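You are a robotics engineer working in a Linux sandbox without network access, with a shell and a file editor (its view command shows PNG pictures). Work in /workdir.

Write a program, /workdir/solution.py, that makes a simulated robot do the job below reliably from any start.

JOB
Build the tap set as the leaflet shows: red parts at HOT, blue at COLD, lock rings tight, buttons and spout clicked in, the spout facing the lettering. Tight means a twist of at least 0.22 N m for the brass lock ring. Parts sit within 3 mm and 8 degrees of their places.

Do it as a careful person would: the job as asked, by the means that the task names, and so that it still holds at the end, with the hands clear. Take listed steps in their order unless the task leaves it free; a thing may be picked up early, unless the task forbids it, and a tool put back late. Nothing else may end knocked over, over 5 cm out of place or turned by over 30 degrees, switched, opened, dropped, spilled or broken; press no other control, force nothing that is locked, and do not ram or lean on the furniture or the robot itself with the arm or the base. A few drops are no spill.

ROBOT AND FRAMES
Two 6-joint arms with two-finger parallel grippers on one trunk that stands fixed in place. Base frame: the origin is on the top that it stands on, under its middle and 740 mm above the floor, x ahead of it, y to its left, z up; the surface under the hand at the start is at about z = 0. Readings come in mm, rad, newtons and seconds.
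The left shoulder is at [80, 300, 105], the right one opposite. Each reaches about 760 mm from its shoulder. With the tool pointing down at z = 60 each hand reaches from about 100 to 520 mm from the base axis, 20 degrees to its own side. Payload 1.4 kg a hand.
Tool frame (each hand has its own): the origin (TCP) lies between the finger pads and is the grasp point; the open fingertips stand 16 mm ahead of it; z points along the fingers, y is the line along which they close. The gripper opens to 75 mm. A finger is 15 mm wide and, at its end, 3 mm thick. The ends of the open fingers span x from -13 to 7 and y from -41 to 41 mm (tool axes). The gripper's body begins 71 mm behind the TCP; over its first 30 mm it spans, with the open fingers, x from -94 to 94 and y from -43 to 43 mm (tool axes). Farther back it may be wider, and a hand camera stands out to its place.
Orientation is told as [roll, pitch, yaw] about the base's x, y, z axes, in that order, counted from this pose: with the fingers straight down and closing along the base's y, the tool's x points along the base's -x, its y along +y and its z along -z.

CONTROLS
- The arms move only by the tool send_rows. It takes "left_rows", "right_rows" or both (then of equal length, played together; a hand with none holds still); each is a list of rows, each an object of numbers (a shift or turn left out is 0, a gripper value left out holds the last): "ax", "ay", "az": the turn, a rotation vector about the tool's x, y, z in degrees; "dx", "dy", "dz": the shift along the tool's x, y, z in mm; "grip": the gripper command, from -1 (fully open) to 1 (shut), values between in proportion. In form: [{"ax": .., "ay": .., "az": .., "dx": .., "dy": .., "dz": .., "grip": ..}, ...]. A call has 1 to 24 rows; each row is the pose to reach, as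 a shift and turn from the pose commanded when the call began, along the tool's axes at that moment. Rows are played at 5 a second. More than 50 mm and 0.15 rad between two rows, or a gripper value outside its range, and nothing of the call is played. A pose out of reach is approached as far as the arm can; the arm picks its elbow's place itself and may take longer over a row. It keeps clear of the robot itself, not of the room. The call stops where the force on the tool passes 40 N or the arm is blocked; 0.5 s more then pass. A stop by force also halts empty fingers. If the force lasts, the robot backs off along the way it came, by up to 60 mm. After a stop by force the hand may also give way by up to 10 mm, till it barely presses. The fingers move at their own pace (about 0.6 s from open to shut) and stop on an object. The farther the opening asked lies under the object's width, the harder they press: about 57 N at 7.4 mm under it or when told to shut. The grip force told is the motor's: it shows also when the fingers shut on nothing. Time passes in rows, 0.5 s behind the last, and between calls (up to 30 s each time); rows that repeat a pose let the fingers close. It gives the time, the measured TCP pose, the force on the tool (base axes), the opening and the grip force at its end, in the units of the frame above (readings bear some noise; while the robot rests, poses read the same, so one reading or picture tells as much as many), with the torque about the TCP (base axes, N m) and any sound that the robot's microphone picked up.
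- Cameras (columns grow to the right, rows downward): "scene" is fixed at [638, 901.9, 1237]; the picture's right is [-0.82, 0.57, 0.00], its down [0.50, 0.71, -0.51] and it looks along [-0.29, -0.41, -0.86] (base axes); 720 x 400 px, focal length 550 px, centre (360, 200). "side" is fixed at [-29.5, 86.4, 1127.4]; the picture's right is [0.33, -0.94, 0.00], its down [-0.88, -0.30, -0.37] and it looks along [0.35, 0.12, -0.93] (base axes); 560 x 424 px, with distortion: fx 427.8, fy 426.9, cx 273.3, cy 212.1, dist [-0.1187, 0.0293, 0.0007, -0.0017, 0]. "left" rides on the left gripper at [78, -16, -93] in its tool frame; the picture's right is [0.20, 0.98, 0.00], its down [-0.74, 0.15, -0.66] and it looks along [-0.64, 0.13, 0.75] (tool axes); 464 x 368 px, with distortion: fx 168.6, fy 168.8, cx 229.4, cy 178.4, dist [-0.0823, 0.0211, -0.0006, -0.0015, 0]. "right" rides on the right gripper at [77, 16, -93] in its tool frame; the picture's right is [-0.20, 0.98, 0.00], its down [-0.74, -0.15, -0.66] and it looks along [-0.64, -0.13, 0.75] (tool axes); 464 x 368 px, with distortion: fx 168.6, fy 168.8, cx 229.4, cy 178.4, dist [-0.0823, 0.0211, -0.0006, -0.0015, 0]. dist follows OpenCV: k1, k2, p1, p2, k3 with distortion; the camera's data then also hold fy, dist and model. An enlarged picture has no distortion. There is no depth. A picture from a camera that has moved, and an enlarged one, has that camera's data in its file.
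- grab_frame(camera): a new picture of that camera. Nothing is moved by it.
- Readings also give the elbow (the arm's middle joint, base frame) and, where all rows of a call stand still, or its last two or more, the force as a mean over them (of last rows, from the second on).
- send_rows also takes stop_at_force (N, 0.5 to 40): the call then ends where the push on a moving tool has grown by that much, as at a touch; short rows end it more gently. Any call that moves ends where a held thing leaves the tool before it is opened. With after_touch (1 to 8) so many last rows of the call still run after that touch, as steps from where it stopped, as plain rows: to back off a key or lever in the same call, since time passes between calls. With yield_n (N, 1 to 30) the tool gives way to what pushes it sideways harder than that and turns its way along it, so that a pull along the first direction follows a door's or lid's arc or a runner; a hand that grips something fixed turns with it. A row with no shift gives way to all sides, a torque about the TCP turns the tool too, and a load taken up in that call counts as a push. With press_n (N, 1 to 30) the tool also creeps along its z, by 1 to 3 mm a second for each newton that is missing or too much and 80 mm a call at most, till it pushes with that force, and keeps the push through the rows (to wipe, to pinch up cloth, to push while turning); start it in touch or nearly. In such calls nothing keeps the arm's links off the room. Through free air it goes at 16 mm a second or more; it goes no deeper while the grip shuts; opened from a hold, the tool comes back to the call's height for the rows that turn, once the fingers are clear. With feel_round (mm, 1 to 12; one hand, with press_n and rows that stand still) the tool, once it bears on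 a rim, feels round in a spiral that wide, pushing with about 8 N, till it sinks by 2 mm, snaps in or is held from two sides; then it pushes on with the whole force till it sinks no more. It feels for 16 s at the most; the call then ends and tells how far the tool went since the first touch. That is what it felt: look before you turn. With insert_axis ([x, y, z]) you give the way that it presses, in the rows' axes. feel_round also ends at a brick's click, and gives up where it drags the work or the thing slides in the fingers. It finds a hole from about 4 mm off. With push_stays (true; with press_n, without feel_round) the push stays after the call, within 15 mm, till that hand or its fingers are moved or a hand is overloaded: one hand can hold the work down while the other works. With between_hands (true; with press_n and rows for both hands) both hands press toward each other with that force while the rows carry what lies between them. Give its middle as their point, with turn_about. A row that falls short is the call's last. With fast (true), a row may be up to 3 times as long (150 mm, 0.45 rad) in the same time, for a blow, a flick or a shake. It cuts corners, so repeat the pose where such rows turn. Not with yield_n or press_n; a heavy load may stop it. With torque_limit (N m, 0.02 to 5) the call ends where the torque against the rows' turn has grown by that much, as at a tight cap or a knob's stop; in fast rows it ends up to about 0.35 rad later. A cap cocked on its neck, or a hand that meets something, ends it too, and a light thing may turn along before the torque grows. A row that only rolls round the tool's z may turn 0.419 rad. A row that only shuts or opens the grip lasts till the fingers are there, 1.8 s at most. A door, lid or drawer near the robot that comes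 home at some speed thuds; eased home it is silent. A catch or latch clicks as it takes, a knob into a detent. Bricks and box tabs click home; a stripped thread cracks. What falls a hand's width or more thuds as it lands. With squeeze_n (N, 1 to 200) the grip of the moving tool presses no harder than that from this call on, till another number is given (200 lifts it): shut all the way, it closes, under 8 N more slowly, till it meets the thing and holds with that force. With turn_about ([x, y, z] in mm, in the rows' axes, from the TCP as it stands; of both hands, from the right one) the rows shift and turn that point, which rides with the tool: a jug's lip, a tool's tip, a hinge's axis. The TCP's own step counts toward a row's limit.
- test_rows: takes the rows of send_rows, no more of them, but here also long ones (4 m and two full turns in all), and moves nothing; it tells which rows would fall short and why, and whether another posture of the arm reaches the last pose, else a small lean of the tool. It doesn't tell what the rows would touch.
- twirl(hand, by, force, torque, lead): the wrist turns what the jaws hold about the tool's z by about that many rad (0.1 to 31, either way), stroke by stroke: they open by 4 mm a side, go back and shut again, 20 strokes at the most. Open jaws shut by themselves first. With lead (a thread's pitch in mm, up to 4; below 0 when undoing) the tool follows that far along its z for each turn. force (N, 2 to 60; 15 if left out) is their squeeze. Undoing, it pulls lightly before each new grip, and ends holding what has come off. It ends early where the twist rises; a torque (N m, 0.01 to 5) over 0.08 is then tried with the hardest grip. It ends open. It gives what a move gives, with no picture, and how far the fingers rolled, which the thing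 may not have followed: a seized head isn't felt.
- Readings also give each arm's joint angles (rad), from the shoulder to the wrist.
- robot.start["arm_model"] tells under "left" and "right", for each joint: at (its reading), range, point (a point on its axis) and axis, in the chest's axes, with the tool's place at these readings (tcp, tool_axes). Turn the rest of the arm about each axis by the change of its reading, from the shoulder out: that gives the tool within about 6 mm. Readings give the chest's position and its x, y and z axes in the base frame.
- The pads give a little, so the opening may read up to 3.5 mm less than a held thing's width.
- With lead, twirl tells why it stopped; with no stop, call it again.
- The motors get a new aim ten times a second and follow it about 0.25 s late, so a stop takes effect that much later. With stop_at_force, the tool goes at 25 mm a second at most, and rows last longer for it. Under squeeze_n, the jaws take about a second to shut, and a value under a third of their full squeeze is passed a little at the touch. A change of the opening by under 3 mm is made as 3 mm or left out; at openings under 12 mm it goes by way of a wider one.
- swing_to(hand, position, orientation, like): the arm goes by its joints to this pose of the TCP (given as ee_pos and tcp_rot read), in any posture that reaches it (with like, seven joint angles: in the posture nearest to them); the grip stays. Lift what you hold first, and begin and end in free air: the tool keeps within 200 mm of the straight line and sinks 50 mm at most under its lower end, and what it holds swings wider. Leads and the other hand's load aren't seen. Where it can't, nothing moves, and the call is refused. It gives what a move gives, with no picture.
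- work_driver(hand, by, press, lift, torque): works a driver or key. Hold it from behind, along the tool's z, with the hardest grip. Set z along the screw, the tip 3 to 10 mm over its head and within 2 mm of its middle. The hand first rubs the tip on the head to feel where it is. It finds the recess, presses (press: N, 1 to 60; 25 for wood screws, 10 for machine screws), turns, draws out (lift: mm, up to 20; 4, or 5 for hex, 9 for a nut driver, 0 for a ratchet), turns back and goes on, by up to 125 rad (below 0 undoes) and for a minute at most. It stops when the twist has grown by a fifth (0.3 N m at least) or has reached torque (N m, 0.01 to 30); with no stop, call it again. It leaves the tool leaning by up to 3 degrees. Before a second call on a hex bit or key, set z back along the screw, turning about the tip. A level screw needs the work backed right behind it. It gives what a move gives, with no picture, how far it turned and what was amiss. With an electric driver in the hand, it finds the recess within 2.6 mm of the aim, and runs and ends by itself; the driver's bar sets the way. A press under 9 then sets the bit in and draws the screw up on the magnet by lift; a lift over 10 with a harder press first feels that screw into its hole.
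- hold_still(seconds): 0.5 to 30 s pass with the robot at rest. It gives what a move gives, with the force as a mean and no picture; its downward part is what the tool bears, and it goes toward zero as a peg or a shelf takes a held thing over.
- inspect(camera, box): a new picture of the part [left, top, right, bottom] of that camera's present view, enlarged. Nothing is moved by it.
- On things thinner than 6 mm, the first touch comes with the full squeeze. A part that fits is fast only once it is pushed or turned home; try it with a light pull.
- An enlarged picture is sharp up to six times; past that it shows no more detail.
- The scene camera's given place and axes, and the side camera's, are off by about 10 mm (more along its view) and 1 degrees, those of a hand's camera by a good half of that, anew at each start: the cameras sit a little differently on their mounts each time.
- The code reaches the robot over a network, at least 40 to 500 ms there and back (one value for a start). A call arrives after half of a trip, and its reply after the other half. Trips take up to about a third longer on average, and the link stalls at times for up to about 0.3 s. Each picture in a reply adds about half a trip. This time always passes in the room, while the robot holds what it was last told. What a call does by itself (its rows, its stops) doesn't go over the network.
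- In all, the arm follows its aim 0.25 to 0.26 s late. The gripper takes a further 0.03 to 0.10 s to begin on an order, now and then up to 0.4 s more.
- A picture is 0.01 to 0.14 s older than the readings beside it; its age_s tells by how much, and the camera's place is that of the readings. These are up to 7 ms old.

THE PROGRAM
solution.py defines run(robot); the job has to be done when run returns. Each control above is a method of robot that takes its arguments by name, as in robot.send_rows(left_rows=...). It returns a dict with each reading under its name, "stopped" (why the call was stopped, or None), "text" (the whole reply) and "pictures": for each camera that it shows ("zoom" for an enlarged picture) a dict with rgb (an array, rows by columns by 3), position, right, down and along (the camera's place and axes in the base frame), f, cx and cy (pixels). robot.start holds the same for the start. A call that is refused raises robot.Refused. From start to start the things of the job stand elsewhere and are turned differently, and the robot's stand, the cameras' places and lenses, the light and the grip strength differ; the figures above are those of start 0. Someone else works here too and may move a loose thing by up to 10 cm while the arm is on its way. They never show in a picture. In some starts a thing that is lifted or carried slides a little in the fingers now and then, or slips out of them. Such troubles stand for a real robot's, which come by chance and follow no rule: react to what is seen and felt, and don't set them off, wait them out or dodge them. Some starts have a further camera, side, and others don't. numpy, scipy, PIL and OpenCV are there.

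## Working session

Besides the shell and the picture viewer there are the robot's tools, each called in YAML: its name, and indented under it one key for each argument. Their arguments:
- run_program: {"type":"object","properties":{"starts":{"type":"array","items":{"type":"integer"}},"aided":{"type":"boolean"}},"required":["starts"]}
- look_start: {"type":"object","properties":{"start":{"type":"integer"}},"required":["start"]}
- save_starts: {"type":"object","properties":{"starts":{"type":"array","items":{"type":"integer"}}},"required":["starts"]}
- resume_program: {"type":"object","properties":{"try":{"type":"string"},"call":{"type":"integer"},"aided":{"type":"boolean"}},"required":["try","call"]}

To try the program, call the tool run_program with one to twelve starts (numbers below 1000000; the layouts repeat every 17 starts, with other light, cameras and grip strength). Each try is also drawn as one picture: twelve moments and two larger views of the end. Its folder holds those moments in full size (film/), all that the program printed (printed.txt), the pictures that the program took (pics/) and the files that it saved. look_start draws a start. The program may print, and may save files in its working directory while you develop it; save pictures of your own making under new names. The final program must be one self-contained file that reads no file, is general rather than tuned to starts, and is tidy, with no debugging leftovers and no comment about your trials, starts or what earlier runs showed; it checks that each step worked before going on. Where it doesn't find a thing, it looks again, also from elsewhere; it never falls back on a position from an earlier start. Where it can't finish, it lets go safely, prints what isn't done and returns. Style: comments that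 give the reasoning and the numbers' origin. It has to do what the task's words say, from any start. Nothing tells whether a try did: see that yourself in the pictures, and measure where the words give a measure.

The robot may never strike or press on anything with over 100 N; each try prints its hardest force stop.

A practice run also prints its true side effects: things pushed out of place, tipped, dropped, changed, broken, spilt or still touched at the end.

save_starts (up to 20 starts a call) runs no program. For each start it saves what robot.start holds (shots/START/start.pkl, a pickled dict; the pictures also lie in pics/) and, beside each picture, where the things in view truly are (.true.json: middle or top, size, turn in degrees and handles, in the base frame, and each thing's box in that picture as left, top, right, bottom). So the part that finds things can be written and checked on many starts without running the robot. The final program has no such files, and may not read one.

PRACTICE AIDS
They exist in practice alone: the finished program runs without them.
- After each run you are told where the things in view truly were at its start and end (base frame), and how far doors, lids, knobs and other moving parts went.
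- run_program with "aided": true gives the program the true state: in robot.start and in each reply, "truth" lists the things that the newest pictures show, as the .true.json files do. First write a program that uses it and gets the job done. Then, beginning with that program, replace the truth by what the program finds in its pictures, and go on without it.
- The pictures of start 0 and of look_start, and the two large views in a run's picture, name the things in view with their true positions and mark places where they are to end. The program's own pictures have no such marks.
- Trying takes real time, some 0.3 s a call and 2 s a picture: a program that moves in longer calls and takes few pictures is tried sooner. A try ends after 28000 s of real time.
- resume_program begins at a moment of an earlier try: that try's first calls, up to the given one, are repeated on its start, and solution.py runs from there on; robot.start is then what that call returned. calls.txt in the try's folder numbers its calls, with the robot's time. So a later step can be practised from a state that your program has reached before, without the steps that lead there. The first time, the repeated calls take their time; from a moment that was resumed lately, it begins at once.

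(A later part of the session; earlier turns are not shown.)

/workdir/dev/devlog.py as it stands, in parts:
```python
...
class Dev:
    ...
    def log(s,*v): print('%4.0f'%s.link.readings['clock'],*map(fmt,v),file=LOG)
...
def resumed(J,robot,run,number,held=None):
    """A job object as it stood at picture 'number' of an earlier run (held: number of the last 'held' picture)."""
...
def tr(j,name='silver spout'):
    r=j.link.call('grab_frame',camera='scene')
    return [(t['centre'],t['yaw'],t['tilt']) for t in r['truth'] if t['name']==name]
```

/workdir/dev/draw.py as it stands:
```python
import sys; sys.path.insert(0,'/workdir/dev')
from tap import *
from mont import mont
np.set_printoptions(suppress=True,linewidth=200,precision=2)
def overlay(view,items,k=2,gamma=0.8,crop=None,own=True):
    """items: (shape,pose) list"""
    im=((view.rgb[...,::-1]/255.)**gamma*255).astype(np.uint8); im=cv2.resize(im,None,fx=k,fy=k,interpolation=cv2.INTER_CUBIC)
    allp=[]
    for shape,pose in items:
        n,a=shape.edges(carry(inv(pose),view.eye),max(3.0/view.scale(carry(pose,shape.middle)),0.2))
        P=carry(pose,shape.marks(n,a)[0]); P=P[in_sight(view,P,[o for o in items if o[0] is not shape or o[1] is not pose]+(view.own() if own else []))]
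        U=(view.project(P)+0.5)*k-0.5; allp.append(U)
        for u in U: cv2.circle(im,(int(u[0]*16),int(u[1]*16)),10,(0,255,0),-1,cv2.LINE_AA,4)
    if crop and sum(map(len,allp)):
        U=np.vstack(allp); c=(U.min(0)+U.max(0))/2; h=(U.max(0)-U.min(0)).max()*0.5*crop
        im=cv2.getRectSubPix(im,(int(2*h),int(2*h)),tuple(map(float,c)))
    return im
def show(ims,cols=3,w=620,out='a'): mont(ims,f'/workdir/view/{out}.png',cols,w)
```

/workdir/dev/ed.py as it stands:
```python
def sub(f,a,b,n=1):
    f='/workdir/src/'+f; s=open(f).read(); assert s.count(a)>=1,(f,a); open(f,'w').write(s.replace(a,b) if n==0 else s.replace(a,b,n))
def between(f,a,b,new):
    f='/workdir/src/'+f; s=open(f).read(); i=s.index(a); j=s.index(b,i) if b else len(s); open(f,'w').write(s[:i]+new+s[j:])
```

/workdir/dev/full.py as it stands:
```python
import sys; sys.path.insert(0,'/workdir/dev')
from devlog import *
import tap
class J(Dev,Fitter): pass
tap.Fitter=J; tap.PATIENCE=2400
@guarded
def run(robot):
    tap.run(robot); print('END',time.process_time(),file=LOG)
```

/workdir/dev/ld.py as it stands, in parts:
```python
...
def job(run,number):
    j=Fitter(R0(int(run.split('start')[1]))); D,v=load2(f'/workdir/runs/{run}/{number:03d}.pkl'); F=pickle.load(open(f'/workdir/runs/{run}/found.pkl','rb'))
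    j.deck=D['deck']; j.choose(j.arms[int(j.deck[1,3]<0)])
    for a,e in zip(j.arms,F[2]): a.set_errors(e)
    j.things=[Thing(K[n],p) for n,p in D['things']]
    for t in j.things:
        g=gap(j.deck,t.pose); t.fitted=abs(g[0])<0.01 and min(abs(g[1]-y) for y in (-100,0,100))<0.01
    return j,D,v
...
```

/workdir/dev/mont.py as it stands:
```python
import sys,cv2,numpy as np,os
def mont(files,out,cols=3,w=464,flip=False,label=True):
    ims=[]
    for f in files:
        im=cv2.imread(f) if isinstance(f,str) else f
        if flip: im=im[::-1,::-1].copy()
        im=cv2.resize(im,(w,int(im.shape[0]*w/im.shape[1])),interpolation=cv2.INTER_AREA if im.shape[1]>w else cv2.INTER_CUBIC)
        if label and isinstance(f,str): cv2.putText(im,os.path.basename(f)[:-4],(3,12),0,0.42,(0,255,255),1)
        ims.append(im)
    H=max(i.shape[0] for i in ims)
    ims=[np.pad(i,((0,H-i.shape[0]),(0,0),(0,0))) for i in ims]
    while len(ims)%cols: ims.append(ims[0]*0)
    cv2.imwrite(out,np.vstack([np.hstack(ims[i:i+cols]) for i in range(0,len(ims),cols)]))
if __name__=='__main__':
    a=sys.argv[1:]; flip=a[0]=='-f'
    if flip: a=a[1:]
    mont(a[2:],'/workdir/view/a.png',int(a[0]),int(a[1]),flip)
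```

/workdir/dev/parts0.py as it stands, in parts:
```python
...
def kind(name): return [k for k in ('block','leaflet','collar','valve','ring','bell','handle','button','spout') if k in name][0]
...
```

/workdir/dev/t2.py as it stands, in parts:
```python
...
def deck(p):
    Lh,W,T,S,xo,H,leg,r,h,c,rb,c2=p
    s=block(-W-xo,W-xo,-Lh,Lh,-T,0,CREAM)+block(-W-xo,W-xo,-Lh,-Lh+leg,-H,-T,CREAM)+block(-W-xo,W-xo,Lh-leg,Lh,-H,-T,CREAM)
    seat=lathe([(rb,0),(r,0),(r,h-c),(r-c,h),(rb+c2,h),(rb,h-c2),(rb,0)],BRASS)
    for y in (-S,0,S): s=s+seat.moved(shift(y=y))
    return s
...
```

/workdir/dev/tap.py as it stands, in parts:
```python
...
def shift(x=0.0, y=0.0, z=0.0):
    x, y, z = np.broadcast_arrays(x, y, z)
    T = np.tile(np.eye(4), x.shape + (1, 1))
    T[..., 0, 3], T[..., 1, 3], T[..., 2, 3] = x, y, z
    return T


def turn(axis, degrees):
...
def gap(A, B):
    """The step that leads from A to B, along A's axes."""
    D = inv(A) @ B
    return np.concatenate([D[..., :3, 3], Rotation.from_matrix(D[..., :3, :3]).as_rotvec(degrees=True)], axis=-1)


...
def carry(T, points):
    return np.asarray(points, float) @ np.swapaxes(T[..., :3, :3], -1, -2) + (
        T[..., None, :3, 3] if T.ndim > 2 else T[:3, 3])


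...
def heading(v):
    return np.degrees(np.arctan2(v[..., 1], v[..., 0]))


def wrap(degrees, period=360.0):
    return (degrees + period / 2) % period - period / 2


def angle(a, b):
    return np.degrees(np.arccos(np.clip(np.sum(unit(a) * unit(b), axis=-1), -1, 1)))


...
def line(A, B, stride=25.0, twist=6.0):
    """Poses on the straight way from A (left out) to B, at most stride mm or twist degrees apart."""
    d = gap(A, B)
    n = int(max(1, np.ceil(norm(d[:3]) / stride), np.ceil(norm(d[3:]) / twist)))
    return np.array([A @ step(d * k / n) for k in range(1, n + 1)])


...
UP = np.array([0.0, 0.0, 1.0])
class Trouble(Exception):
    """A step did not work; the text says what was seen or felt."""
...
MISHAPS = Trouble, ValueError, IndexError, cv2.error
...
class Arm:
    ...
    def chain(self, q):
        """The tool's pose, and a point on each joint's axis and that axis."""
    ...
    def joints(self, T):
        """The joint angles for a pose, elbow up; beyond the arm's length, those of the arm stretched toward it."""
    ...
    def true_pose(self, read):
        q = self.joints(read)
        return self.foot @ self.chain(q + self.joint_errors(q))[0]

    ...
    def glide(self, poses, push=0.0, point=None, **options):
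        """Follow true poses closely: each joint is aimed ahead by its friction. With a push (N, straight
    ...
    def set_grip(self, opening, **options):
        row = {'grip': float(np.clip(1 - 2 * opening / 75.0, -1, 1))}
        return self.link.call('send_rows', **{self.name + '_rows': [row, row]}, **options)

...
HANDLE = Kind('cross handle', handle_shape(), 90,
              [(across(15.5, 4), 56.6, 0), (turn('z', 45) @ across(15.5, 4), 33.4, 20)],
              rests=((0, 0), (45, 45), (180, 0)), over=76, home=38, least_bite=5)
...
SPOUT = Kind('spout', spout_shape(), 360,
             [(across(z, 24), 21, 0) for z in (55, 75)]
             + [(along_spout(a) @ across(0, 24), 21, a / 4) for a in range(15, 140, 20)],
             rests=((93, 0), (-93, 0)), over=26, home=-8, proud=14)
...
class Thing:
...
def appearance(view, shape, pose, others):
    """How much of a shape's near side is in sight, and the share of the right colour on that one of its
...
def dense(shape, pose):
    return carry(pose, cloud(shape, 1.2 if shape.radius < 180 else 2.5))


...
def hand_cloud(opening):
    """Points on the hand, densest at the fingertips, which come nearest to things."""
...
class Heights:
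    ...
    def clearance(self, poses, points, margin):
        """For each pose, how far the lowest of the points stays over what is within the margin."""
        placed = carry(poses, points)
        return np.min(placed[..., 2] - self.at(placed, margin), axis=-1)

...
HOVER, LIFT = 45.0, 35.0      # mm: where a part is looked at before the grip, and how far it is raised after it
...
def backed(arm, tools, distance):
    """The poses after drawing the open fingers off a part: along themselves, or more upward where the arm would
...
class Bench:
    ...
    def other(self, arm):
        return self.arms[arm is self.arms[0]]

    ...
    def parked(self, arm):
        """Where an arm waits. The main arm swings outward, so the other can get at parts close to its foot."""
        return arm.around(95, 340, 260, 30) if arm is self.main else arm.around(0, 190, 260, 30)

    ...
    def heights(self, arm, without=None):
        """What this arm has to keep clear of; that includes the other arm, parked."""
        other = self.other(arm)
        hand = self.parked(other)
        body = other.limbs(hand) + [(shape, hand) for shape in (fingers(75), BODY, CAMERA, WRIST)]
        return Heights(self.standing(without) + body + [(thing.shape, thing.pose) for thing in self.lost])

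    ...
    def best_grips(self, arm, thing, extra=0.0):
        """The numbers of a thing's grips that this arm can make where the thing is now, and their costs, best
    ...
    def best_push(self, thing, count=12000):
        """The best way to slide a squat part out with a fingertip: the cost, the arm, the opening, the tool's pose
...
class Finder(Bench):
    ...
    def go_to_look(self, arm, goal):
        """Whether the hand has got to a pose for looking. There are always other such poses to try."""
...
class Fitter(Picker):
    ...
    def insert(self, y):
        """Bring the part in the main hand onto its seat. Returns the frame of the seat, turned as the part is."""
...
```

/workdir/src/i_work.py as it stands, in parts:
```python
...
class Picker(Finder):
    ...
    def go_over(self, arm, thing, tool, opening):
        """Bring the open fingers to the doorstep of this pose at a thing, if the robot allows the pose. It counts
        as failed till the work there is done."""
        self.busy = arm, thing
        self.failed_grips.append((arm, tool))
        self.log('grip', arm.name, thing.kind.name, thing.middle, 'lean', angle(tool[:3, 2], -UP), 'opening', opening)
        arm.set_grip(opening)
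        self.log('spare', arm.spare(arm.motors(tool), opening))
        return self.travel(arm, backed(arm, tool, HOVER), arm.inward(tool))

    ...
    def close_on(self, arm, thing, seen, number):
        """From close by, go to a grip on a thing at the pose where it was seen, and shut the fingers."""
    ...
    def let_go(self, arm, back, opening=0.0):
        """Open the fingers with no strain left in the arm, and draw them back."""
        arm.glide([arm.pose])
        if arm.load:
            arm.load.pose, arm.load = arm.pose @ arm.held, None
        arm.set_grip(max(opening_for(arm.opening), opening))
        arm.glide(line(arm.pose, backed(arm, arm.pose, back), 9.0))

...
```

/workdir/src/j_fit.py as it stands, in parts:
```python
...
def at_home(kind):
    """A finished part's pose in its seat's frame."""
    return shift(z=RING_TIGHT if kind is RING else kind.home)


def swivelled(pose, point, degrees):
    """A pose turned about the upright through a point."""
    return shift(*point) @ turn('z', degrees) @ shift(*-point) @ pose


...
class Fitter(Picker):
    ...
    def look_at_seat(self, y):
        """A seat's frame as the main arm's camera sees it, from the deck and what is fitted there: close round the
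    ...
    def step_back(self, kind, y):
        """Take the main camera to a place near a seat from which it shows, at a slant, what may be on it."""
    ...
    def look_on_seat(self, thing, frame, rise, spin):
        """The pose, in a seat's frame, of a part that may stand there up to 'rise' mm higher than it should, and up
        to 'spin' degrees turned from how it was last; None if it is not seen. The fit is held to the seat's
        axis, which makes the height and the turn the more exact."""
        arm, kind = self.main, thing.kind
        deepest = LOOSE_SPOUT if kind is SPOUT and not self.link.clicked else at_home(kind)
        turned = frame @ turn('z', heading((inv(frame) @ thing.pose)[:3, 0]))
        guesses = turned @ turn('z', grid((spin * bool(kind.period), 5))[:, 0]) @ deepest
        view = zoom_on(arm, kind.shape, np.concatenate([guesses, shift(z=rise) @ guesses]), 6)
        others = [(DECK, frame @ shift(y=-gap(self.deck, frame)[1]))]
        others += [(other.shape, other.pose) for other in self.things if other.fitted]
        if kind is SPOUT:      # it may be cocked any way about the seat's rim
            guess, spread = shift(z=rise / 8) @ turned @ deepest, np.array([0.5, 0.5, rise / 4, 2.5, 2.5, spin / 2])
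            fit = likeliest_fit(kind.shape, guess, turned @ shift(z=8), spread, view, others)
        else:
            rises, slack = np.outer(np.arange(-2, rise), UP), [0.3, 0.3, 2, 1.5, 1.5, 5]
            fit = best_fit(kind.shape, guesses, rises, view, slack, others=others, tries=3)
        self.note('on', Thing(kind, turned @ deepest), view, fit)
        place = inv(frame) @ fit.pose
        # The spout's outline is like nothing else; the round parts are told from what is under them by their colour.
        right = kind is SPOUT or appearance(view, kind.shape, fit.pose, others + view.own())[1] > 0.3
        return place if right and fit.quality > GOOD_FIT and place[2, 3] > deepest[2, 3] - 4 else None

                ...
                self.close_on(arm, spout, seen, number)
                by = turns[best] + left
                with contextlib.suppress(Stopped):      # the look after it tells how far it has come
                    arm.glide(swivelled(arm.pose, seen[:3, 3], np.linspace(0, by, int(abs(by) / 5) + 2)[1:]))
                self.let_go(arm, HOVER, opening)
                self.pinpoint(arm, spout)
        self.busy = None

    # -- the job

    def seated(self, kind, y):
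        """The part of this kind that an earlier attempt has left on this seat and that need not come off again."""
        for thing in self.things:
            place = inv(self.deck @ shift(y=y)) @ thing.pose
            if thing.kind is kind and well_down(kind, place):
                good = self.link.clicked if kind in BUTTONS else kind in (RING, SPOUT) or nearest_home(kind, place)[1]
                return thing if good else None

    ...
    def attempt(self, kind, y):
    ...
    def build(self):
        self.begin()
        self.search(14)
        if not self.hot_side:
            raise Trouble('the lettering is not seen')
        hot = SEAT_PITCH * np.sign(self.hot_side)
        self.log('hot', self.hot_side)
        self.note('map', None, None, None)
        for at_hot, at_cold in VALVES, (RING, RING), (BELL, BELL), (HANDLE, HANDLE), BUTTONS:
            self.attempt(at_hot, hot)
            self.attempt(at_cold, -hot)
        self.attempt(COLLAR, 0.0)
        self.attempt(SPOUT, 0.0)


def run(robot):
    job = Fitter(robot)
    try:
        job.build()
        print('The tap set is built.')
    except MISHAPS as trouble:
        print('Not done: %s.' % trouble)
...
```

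```bash
cd /workdir && cat > /tmp/g.py <<'EOF'
import sys; sys.path.insert(0,'/workdir/dev')
from ld import *
j,D,v=job('062_start2028',130); arm=j.main
T=arm.chain(arm.joints(arm.first)*0+[27,-28,137,42,14,21])[0]; T=arm.true_pose(T); T[:3,3]=[259.3,-226.4,20.4]
print(T.round(2))
for t in j.things:
    if t.fitted:
        P=carry(inv(T),dense(t.shape,t.pose))
        for nm,s in (('body',BODY),('cam',CAMERA),('wrist',WRIST)):
            d=norm(np.maximum(np.maximum(s.low-P,P-s.high),0),axis=1); k=d.argmin()
            if d[k]<30: print(t.kind.name,nm,d[k].round(1),P[k].round())
print('--- 2072')
j,D,v=job('062_start2072',155)
b=Thing(BLUE_BUTTON,shift(172.5,-295.3,0)); 
for where in ((172.5,-295.3),(159,-238)):
  b.pose=shift(*where,0)
  allthings=[t for t in j.things if t.kind is not BLUE_BUTTON]
  for label,keep in (('all',lambda t:True),('bare',lambda t:not t.fitted)):
    j.things=[t for t in allthings if keep(t)]+[b]
    print(where,label,[ (lambda n,c:(len(n),c[:1].round()))(*j.best_grips(a,b)) for a in j.arms], 'push',j.best_push(b)[0])
  j.things=allthings
EOF
python3 /tmp/g.py; cat dev/dead.py | head -40
```

```text
[[  -0.86   -0.01    0.51  259.3 ]
 [  -0.      1.      0.01 -226.4 ]
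 [  -0.51    0.01   -0.86   20.4 ]
 [   0.      0.      0.      1.  ]]
cross handle body 16.5 [-94.  27. -52.]
red button body 28.1 [-116.   26.  -54.]
--- 2072
(172.5, -295.3) all [(0, array([], dtype=float64)), (0, array([], dtype=float64))] push inf
(172.5, -295.3) bare [(0, array([], dtype=float64)), (0, array([], dtype=float64))] push inf
(159, -238) all [(19, array([310.])), (29, array([234.]))] push inf
(159, -238) bare [(19, array([310.])), (30, array([234.]))] push 416.41022374385443
from feas import *
def critical(n,kind,r):
    j=layout(n); j.things=[t for t in j.things if t.kind is LEAFLET]
    done=[s for s in STEPS[:[k for k,y in STEPS].index(kind)]]
    for k,y in done:
        t=Thing(k,j.deck@shift(y=y,z=k.home if k is not RING else 4.5)); t.fitted=True; j.things.append(t)
    H=Heights(j.standing()); rad=kind.shape.high[0]
    while True:
        p=np.r_[r.uniform([-30,-600],[620,600]),0]; g=H.distances(p)-rad; rr=[norm(p[:2]-a.base[:2]) for a in j.arms]
        if min(rr)>95 and g>0 and j.within_reach(p) and (g<12 or min(rr)<118) and p[0]<j.deck[0,3]+90 and min(rr)<560: break
    t=Thing(kind,shift(*p)@turn('z',r.uniform(0,90))); j.things.append(t); return j,t,g
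if __name__=='__main__':
  kind={k.name.split()[-1]:k for k in K.values()}[sys.argv[1]]
  for seed in range(int(sys.argv[2]),int(sys.argv[3])):
    r=np.random.default_rng(seed); n=[0,1,2,3,15][seed%5]; j,t,g=critical(n,kind,r); y=r.choice([-100,100])*(kind is not COLLAR); t0=time.time()
    txt='%d deck%s at%s gap %.0f r %.0f:'%(seed,j.deck[:2,3].round(),t.middle[:2].round(),g,min(norm(t.middle[:2]-a.base[:2]) for a in j.arms))
    for it in range(6):
        cost,gr=j.direct_grip(t,y); det,arm,g2,p=j.better_place(t,y) if cost>100 else (np.inf,)*4
        least=min(cost,det+50); push=j.best_push(t) if least>170 else (np.inf,)
        if push[0]<least: txt+=' push%s %.0f/%.0f op%d lean%.0f %s>'%('m' if push[1] is j.main else 'h',push[0],least,push[2],angle(push[3][:3,2],-UP),push[5][:2].round()); t.pose=shift(*push[5])@t.pose
        elif det+50<cost: txt+=' %s%.0f/%.0f>'%('m' if arm is j.main else 'h',det,cost); t.pose=p
        elif gr is None: txt+=' STUCK'; break
        else: txt+=' %.0f'%cost+(' (push %.0f)'%push[0])*int(least>170); break
    print(txt,'%.0fs'%(time.time()-t0),flush=True)
```

```bash
cd /workdir && python3 - <<'EOF'
import sys; sys.path.insert(0,'dev')
from ed import *
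sub('i_work.py',"""        arm.set_grip(opening)
        self.log('spare'""","""        if self.heights(arm).clearance(arm.pose, hand_cloud(opening), 2) < 0:      # they straddle a valve's pin
            arm.glide(line(arm.pose, backed(arm, arm.pose, HOVER), 9.0))
        arm.set_grip(opening)
        self.log('spare'""")
sub('j_fit.py',"""    # -- the job
""","""    def straighten(self, y):
        \"\"\"A handle has 7 degrees of play on its square, and a hand at work beside it may have brushed it round.
        Returns whether it is seen to be straight; if not, it is turned back.\"\"\"
        arm, seat, grips = self.main, self.deck @ shift(y=y), HANDLE.grips
        handle = next(thing for thing in self.things if thing.kind is HANDLE and abs(gap(seat, thing.pose)[1]) < 20)
        handle.fitted = False
        self.step_back(HANDLE, y)
        place = self.look_on_seat(handle, self.look_at_seat(y), 1, 10)
        if place is None:
            return False
        askew = wrap(heading(place[:3, 0]), HANDLE.period)
        self.log('askew', askew)
        place = at_home(HANDLE) @ turn('z', heading(place[:3, 0]))
        handle.pose, handle.fitted = seat @ place, True
        if abs(askew) < 4:
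            return True
        number = self.best_grips(arm, handle, 2 * angle(grips.after[:, :3, 2], -UP))[0][0]
        if self.go_over(arm, handle, handle.pose @ grips.before[number], grips.openings[number]):
            frame = self.look_at_seat(y)
            try:
                self.close_on(arm, handle, frame @ place, number)
                arm.glide(swivelled(arm.pose, frame[:3, 3], [-askew / 2, -askew]))
            finally:
                self.let_go(arm, HOVER)
        return False

    # -- the job
""")
sub('j_fit.py',"""        self.attempt(SPOUT, 0.0)
""","""        self.attempt(SPOUT, 0.0)
        for y in hot, -hot:
            for _ in range(5):
                with contextlib.suppress(*MISHAPS):
                    if self.straighten(y):
                        break
            else:
                raise Trouble('a handle is not seen to be straight')
""")
EOF
python3 dev/build.py; tail -3 runs/062_start2028/calls.txt; grep -n "1346" runs/062_start2028/calls.txt | head -3; ls shots | tr '\n' ' '
cat > solution.py <<'EOF'
import sys; sys.path.insert(0,'/workdir/dev')
from devlog import *
class J(Dev,Fitter): pass
@guarded
def run(robot):
    j=resumed(J,robot,'062_start2028',149); arm=j.main
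    sp=[t for t in j.things if t.kind is SPOUT][0]; sp.pose=j.deck@at_home(SPOUT); sp.fitted=True
    for y in (100.,-100.):
        for _ in range(5):
            ok=j.straighten(y); print(y,ok,tr(j,'gold cross handle'))
            if ok: break
    j.go_to_look(arm,j.parked(arm))
EOF
```

```text
850 1348.8 s test_rows
851 1354.3 s send_rows
852 1355.2 s send_rows
849:849 1346.0 s inspect
0 1 10 11 12 13 14 15 16 2 2015 2021 2038 3 4 5 6 7 8 9 
```

save_starts:
  starts: [2028,2106,2072]

```text
shots/2028: start.pkl, pics/000_scene.true.json, pics/000_right.true.json, pics/000_left.true.json, pics/000_side.true.json
shots/2106: start.pkl, pics/000_scene.true.json, pics/000_right.true.json, pics/000_left.true.json, pics/000_side.true.json
shots/2072: start.pkl, pics/000_scene.true.json, pics/000_right.true.json, pics/000_left.true.json, pics/000_side.true.json
```

resume_program:
  try: "runs/062_start2028"
  call: 849
  aided: true

```text
start 2028: the program ran to its end; ended at 1397 s after 54 calls; force stops 0; side effects: none; picture: runs/064_start2028/film.png
truly, at the start (base frame, mm): red valve middle [218.0, -254.0, 38.0], turned 57.0 degrees; silver bell cover middle [461.0, -582.0, 19.0], turned -175.0 degrees; gold cross handle middle [427.0, -686.0, 11.0], turned 18.0 degrees; blue valve middle [272.0, -299.0, 38.0], turned 105.0 degrees; silver bell cover middle [295.0, -681.0, 19.0], turned 1.0 degrees; gold cross handle middle [119.0, -426.0, 11.0], turned 139.0 degrees; gold spout collar middle [491.0, 47.0, 7.0], turned 152.0 degrees; brass lock ring middle [121.0, 89.0, 8.0], turned 89.0 degrees; red button middle [209.0, -193.0, 6.0], turned -142.0 degrees; brass lock ring middle [292.0, 103.0, 8.0], turned -18.0 degrees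; blue button middle [266.0, -226.0, 6.0], turned -48.0 degrees; silver spout middle [361.0, -78.0, 72.0], turned -10.0 degrees; tap set leaflet middle [609.0, -268.0, 133.0], turned -69.0 degrees; valve block middle [304.0, -27.0, 13.0], turned -100.0 degrees
truly, at the end (base frame, mm): red valve middle [339.0, -200.0, 86.0], turned 0.0 degrees; silver bell cover middle [339.0, -200.0, 75.0], turned -111.0 degrees; gold cross handle middle [339.0, -400.0, 105.0], turned -90.0 degrees; blue valve middle [339.0, -400.0, 86.0], turned 90.0 degrees; silver bell cover middle [339.0, -400.0, 75.0], turned 37.0 degrees; gold cross handle middle [339.0, -200.0, 105.0], turned 97.0 degrees; gold spout collar middle [339.0, -301.0, 63.0], turned 141.0 degrees; brass lock ring middle [339.0, -400.0, 69.0], turned -39.0 degrees; red button middle [339.0, -200.0, 122.0], turned 109.0 degrees; brass lock ring middle [339.0, -200.0, 69.0], turned 15.0 degrees; blue button middle [339.0, -400.0, 122.0], turned -69.0 degrees; silver spout middle [302.0, -300.0, 116.0], turned -90.0 degrees; valve block middle [304.0, -28.0, 13.0], turned -100.0 degrees
100.0 False [([339.0, -400.0, 105.0], -90.0, 0), ([339.0, -200.0, 105.0], 97.0, 0)]
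100.0 False [([339.0, -400.0, 105.0], -90.0, 0), ([339.0, -200.0, 105.0], 97.0, 0)]
100.0 False [([339.0, -400.0, 105.0], -90.0, 0), ([339.0, -200.0, 105.0], 97.0, 0)]
100.0 False [([339.0, -400.0, 105.0], -90.0, 0), ([339.0, -200.0, 105.0], 97.0, 0)]
100.0 False [([339.0, -400.0, 105.0], -90.0, 0), ([339.0, -200.0, 105.0], 97.0, 0)]
-100.0 False [([339.0, -400.0, 105.0], -90.0, 0), ([339.0, -200.0, 105.0], 97.0, 0)]
-100.0 False [([339.0, -400.0, 105.0], -90.0, 0), ([339.0, -200.0, 105.0], 97.0, 0)]
-100.0 False [([339.0, -400.0, 105.0], -90.0, 0), ([339.0, -200.0, 105.0], 97.0, 0)]
-100.0 False [([339.0, -400.0, 105.0], -90.0, 0), ([339.0, -200.0, 105.0], 97.0, 0)]
-100.0 False [([339.0, -400.0, 105.0], -90.0, 0), ([339.0, -200.0, 105.0], 97.0, 0)]
```

```bash
cd /workdir && head -12 runs/064_start2028/log.txt | cut -c1-150; python3 dev/mont.py 4 380 $(ls runs/064_start2028/*_on.jpg | head -8); cat src/d_colour.py
```

```text
1351 #1 seat seat 0.69 [-0.26  0.38  0.25  0.12  0.01 -0.01]
1351 #2 on cross handle 0.62 [-0.81  0.11  0.49  0.75 -1.33  7.46]
1355 #3 seat seat 0.63 [-0.2  -0.92  0.63  0.17  0.01 -0.3 ]
1355 #4 on cross handle 0.63 [-0.84 -0.09  0.4   0.16 -1.61  7.42]
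1360 #5 seat seat 0.62 [-0.27 -0.47 -0.2   0.13  0.08 -0.18]
1360 #6 on cross handle 0.67 [-0.78  0.31  1.05 -0.17 -1.61  7.31]
1365 #7 seat seat 0.66 [ 0.33 -0.08  0.33  0.09 -0.03  0.  ]
1365 #8 on cross handle 0.66 [-1.18 -0.17  1.08  0.01 -1.5   7.2 ]
1369 #9 seat seat 0.68 [ 0.7  -1.6   0.67 -0.03 -0.04 -0.35]
1369 #10 on cross handle 0.62 [-1.14 -0.78  0.92  0.69 -1.39  6.85]
1374 #11 seat seat 0.69 [-0.19 -0.92 -0.85  0.01 -0.03 -0.12]
1374 #12 on cross handle 0.65 [ 0.3   0.49  1.94 -1.67  0.14 -0.22]
# ----------------------------------------------------------------------------------------------
# Colours
# ----------------------------------------------------------------------------------------------

def tones(view):
    """Warmth (red against blue), greenness and lightness of each pixel. As logarithms, shade has no
    effect on the first two."""
    if not hasattr(view, 'tones'):
        r, g, b = np.moveaxis(np.log(cv2.GaussianBlur(view.rgb.astype(np.float32), (0, 0), 0.8) + 8), -1, 0)
        view.tones = np.stack([r - b, g - (r + b) / 2, (r + g + b) / 3], axis=-1)
    return view.tones


def coloured(view, material):
    """The pixels that may show this material. Warmth and greenness are about 1.0 and -0.4 for red, -0.8
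    and -0.1 for blue, 0.8 and 0.2 for brass, 0.4 and 0.14 for gold, and near 0 for the table and chrome."""
    warm, green, _ = np.moveaxis(tones(view), -1, 0)
    if material == RED:
        return (warm > 0.35) & (green < -0.14)
    if material == BLUE:
        return warm < -0.45
    if material in (BRASS, GOLD):
        return (warm > 0.22) & (green > 0.12 * warm)
    return (warm > 0.3) & (np.abs(green) < 0.15) if material == WOOD else np.abs(warm) < 0.35


def appearance(view, shape, pose, others):
    """How much of a shape's near side is in sight, and the share of the right colour on that one of its
    materials which has the least."""
    points, faces = shape.scatter(900)
    eye, materials = carry(inv(pose), view.eye), shape.materials[faces]
    near = (np.sum(unit(eye - points) * shape.normals[faces], axis=1) > 0.3) & ~shape.hides(eye, points)
    points = carry(pose, points)
    seen = near & in_sight(view, points, others)
    pixels = view.project(points)
    picks = [(m, seen & (materials == m)) for m in set(materials) - {DARK}]
    shares = [look_up(view, coloured(view, m), pixels[pick]).mean() for m, pick in picks if pick.sum() > 4]
    return seen.sum() / near.sum(), min(shares, default=0.0)


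def blobs(view, mask, z):
    """The patches of a mask: their middles (base frame) if they lie at height z, and their widths in mm."""
    count, _, stats, middles = cv2.connectedComponentsWithStats(mask.astype(np.uint8))
    keep = (stats[:, cv2.CC_STAT_AREA] >= 6) & (np.arange(count) > 0)
    if not keep.any():
        return np.zeros((0, 3)), np.zeros(0)
    places = view.at_height(middles[keep], z)
    depth = (places - view.eye) @ view.pose[:3, 2]
    # Toward the picture's rim a pixel covers less of a thing than at its centre.
    areas = stats[keep, cv2.CC_STAT_AREA] * (depth / view.focal[0]) ** 2 * depth / norm(places - view.eye, axis=1)
    return places, np.sqrt(areas * 4 / np.pi)
```

View /workdir/view/a.png

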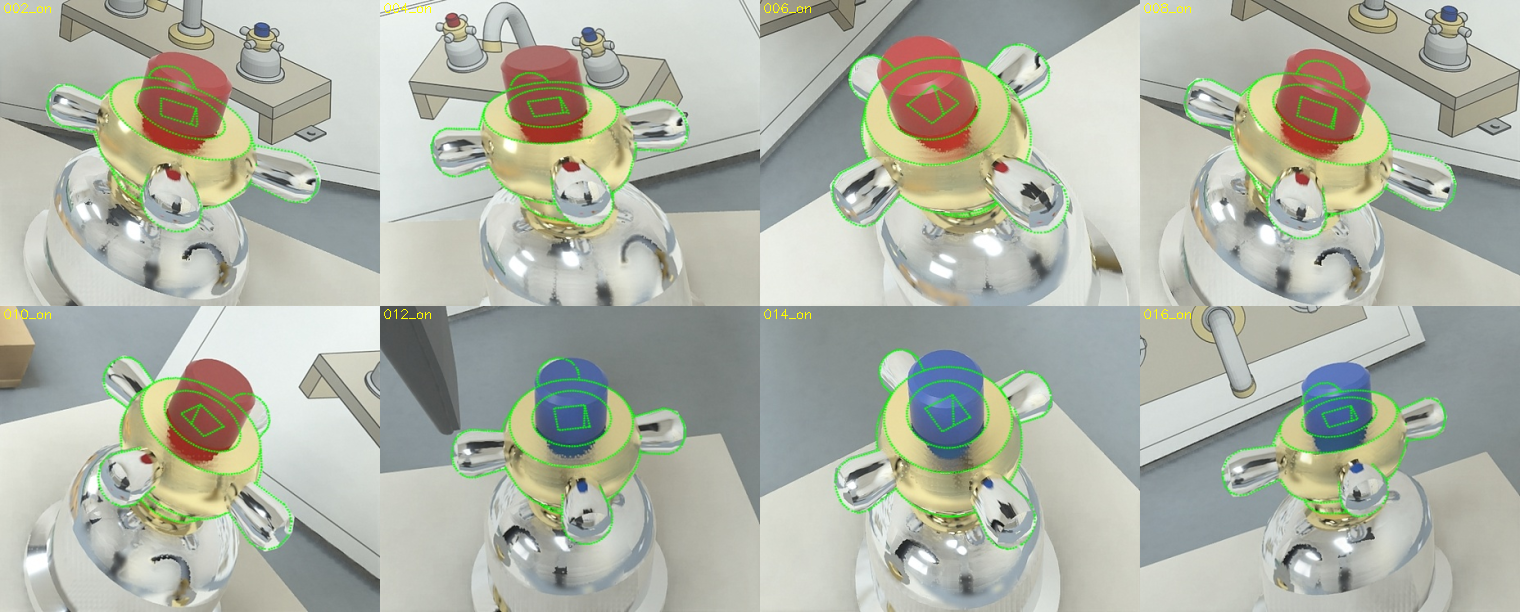

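```bash
cd /workdir && python3 - <<'EOF'
import sys; sys.path.insert(0,'dev')
from ed import *
sub('j_fit.py',"""        handle.fitted = False
        self.step_back(HANDLE, y)""","""        self.step_back(HANDLE, y)""")
sub('j_fit.py',"""        handle.pose, handle.fitted = seat @ place, True
""","""        handle.pose = seat @ place
""")
sub('j_fit.py',"""for other in self.things if other.fitted]
        if kind is SPOUT:""","""for other in self.things if other.fitted and other is not thing]
        if kind is SPOUT:""")
sub('j_fit.py',"""        # The spout's outline is like nothing else; the round parts are told from what is under them by their colour.
        right = kind is SPOUT or appearance(""","""        # The spout's outline is like nothing else; a new round part is told from what is under it by its colour.
        right = kind is SPOUT or thing.fitted or appearance(""")
EOF
python3 dev/build.py; grep -n "right = kind" src/j_fit.py | wc -c
```

```text
121
```

resume_program:
  try: "runs/062_start2028"
  call: 849
  aided: true

```text
start 2028: the program ran to its end; ended at 1387 s after 33 calls; force stops 0; side effects: none; picture: runs/065_start2028/film.png
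truly, at the start (base frame, mm): red valve middle [218.0, -254.0, 38.0], turned 57.0 degrees; silver bell cover middle [461.0, -582.0, 19.0], turned -175.0 degrees; gold cross handle middle [427.0, -686.0, 11.0], turned 18.0 degrees; blue valve middle [272.0, -299.0, 38.0], turned 105.0 degrees; silver bell cover middle [295.0, -681.0, 19.0], turned 1.0 degrees; gold cross handle middle [119.0, -426.0, 11.0], turned 139.0 degrees; gold spout collar middle [491.0, 47.0, 7.0], turned 152.0 degrees; brass lock ring middle [121.0, 89.0, 8.0], turned 89.0 degrees; red button middle [209.0, -193.0, 6.0], turned -142.0 degrees; brass lock ring middle [292.0, 103.0, 8.0], turned -18.0 degrees; blue button middle [266.0, -226.0, 6.0], turned -48.0 degrees; silver spout middle [361.0, -78.0, 72.0], turned -10.0 degrees; tap set leaflet middle [609.0, -268.0, 133.0], turned -69.0 degrees; valve block middle [304.0, -27.0, 13.0], turned -100.0 degrees
truly, at the end (base frame, mm): silver bell cover middle [339.0, -200.0, 75.0], turned -111.0 degrees; gold cross handle middle [339.0, -400.0, 105.0], turned -90.0 degrees; silver bell cover middle [339.0, -400.0, 75.0], turned 37.0 degrees; gold cross handle middle [339.0, -200.0, 105.0], turned 90.0 degrees; gold spout collar middle [339.0, -301.0, 63.0], turned 141.0 degrees; red button middle [339.0, -200.0, 122.0], turned 109.0 degrees; blue button middle [339.0, -400.0, 122.0], turned -69.0 degrees; silver spout middle [302.0, -300.0, 116.0], turned -90.0 degrees; valve block middle [304.0, -28.0, 13.0], turned -100.0 degrees
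100.0 False [([339.0, -400.0, 105.0], -90.0, 0), ([339.0, -200.0, 105.0], 90.0, 0)]
100.0 True [([339.0, -400.0, 105.0], -90.0, 0), ([339.0, -200.0, 105.0], 90.0, 0)]
-100.0 True [([339.0, -400.0, 105.0], -90.0, 0), ([339.0, -200.0, 105.0], 90.0, 0)]
```

```bash
cd /workdir && cp dev/full.py solution.py && cat > dev/lg.sh <<'EOF'
#!/bin/bash
# lg.sh run [starts]: short account of each try
r=$1; shift
for d in $(ls -d /workdir/runs/${r}_start* | sort -t t -k3 -n); do s=${d##*start}; [ -n "$1" ] && [[ ! " $* " =~ " $s " ]] && continue
echo "== $s L$((s%17))"; grep -E "TROUBLE|NO LOOK|>> |Error|TURNED|MOVED (valve block|tap set)" $d/log.txt | grep -v -E "torque grew|'heard': 'snap'" | cut -c1-${W:-150} | head -${N:-14}; done
EOF
```

```text
(no output)
```

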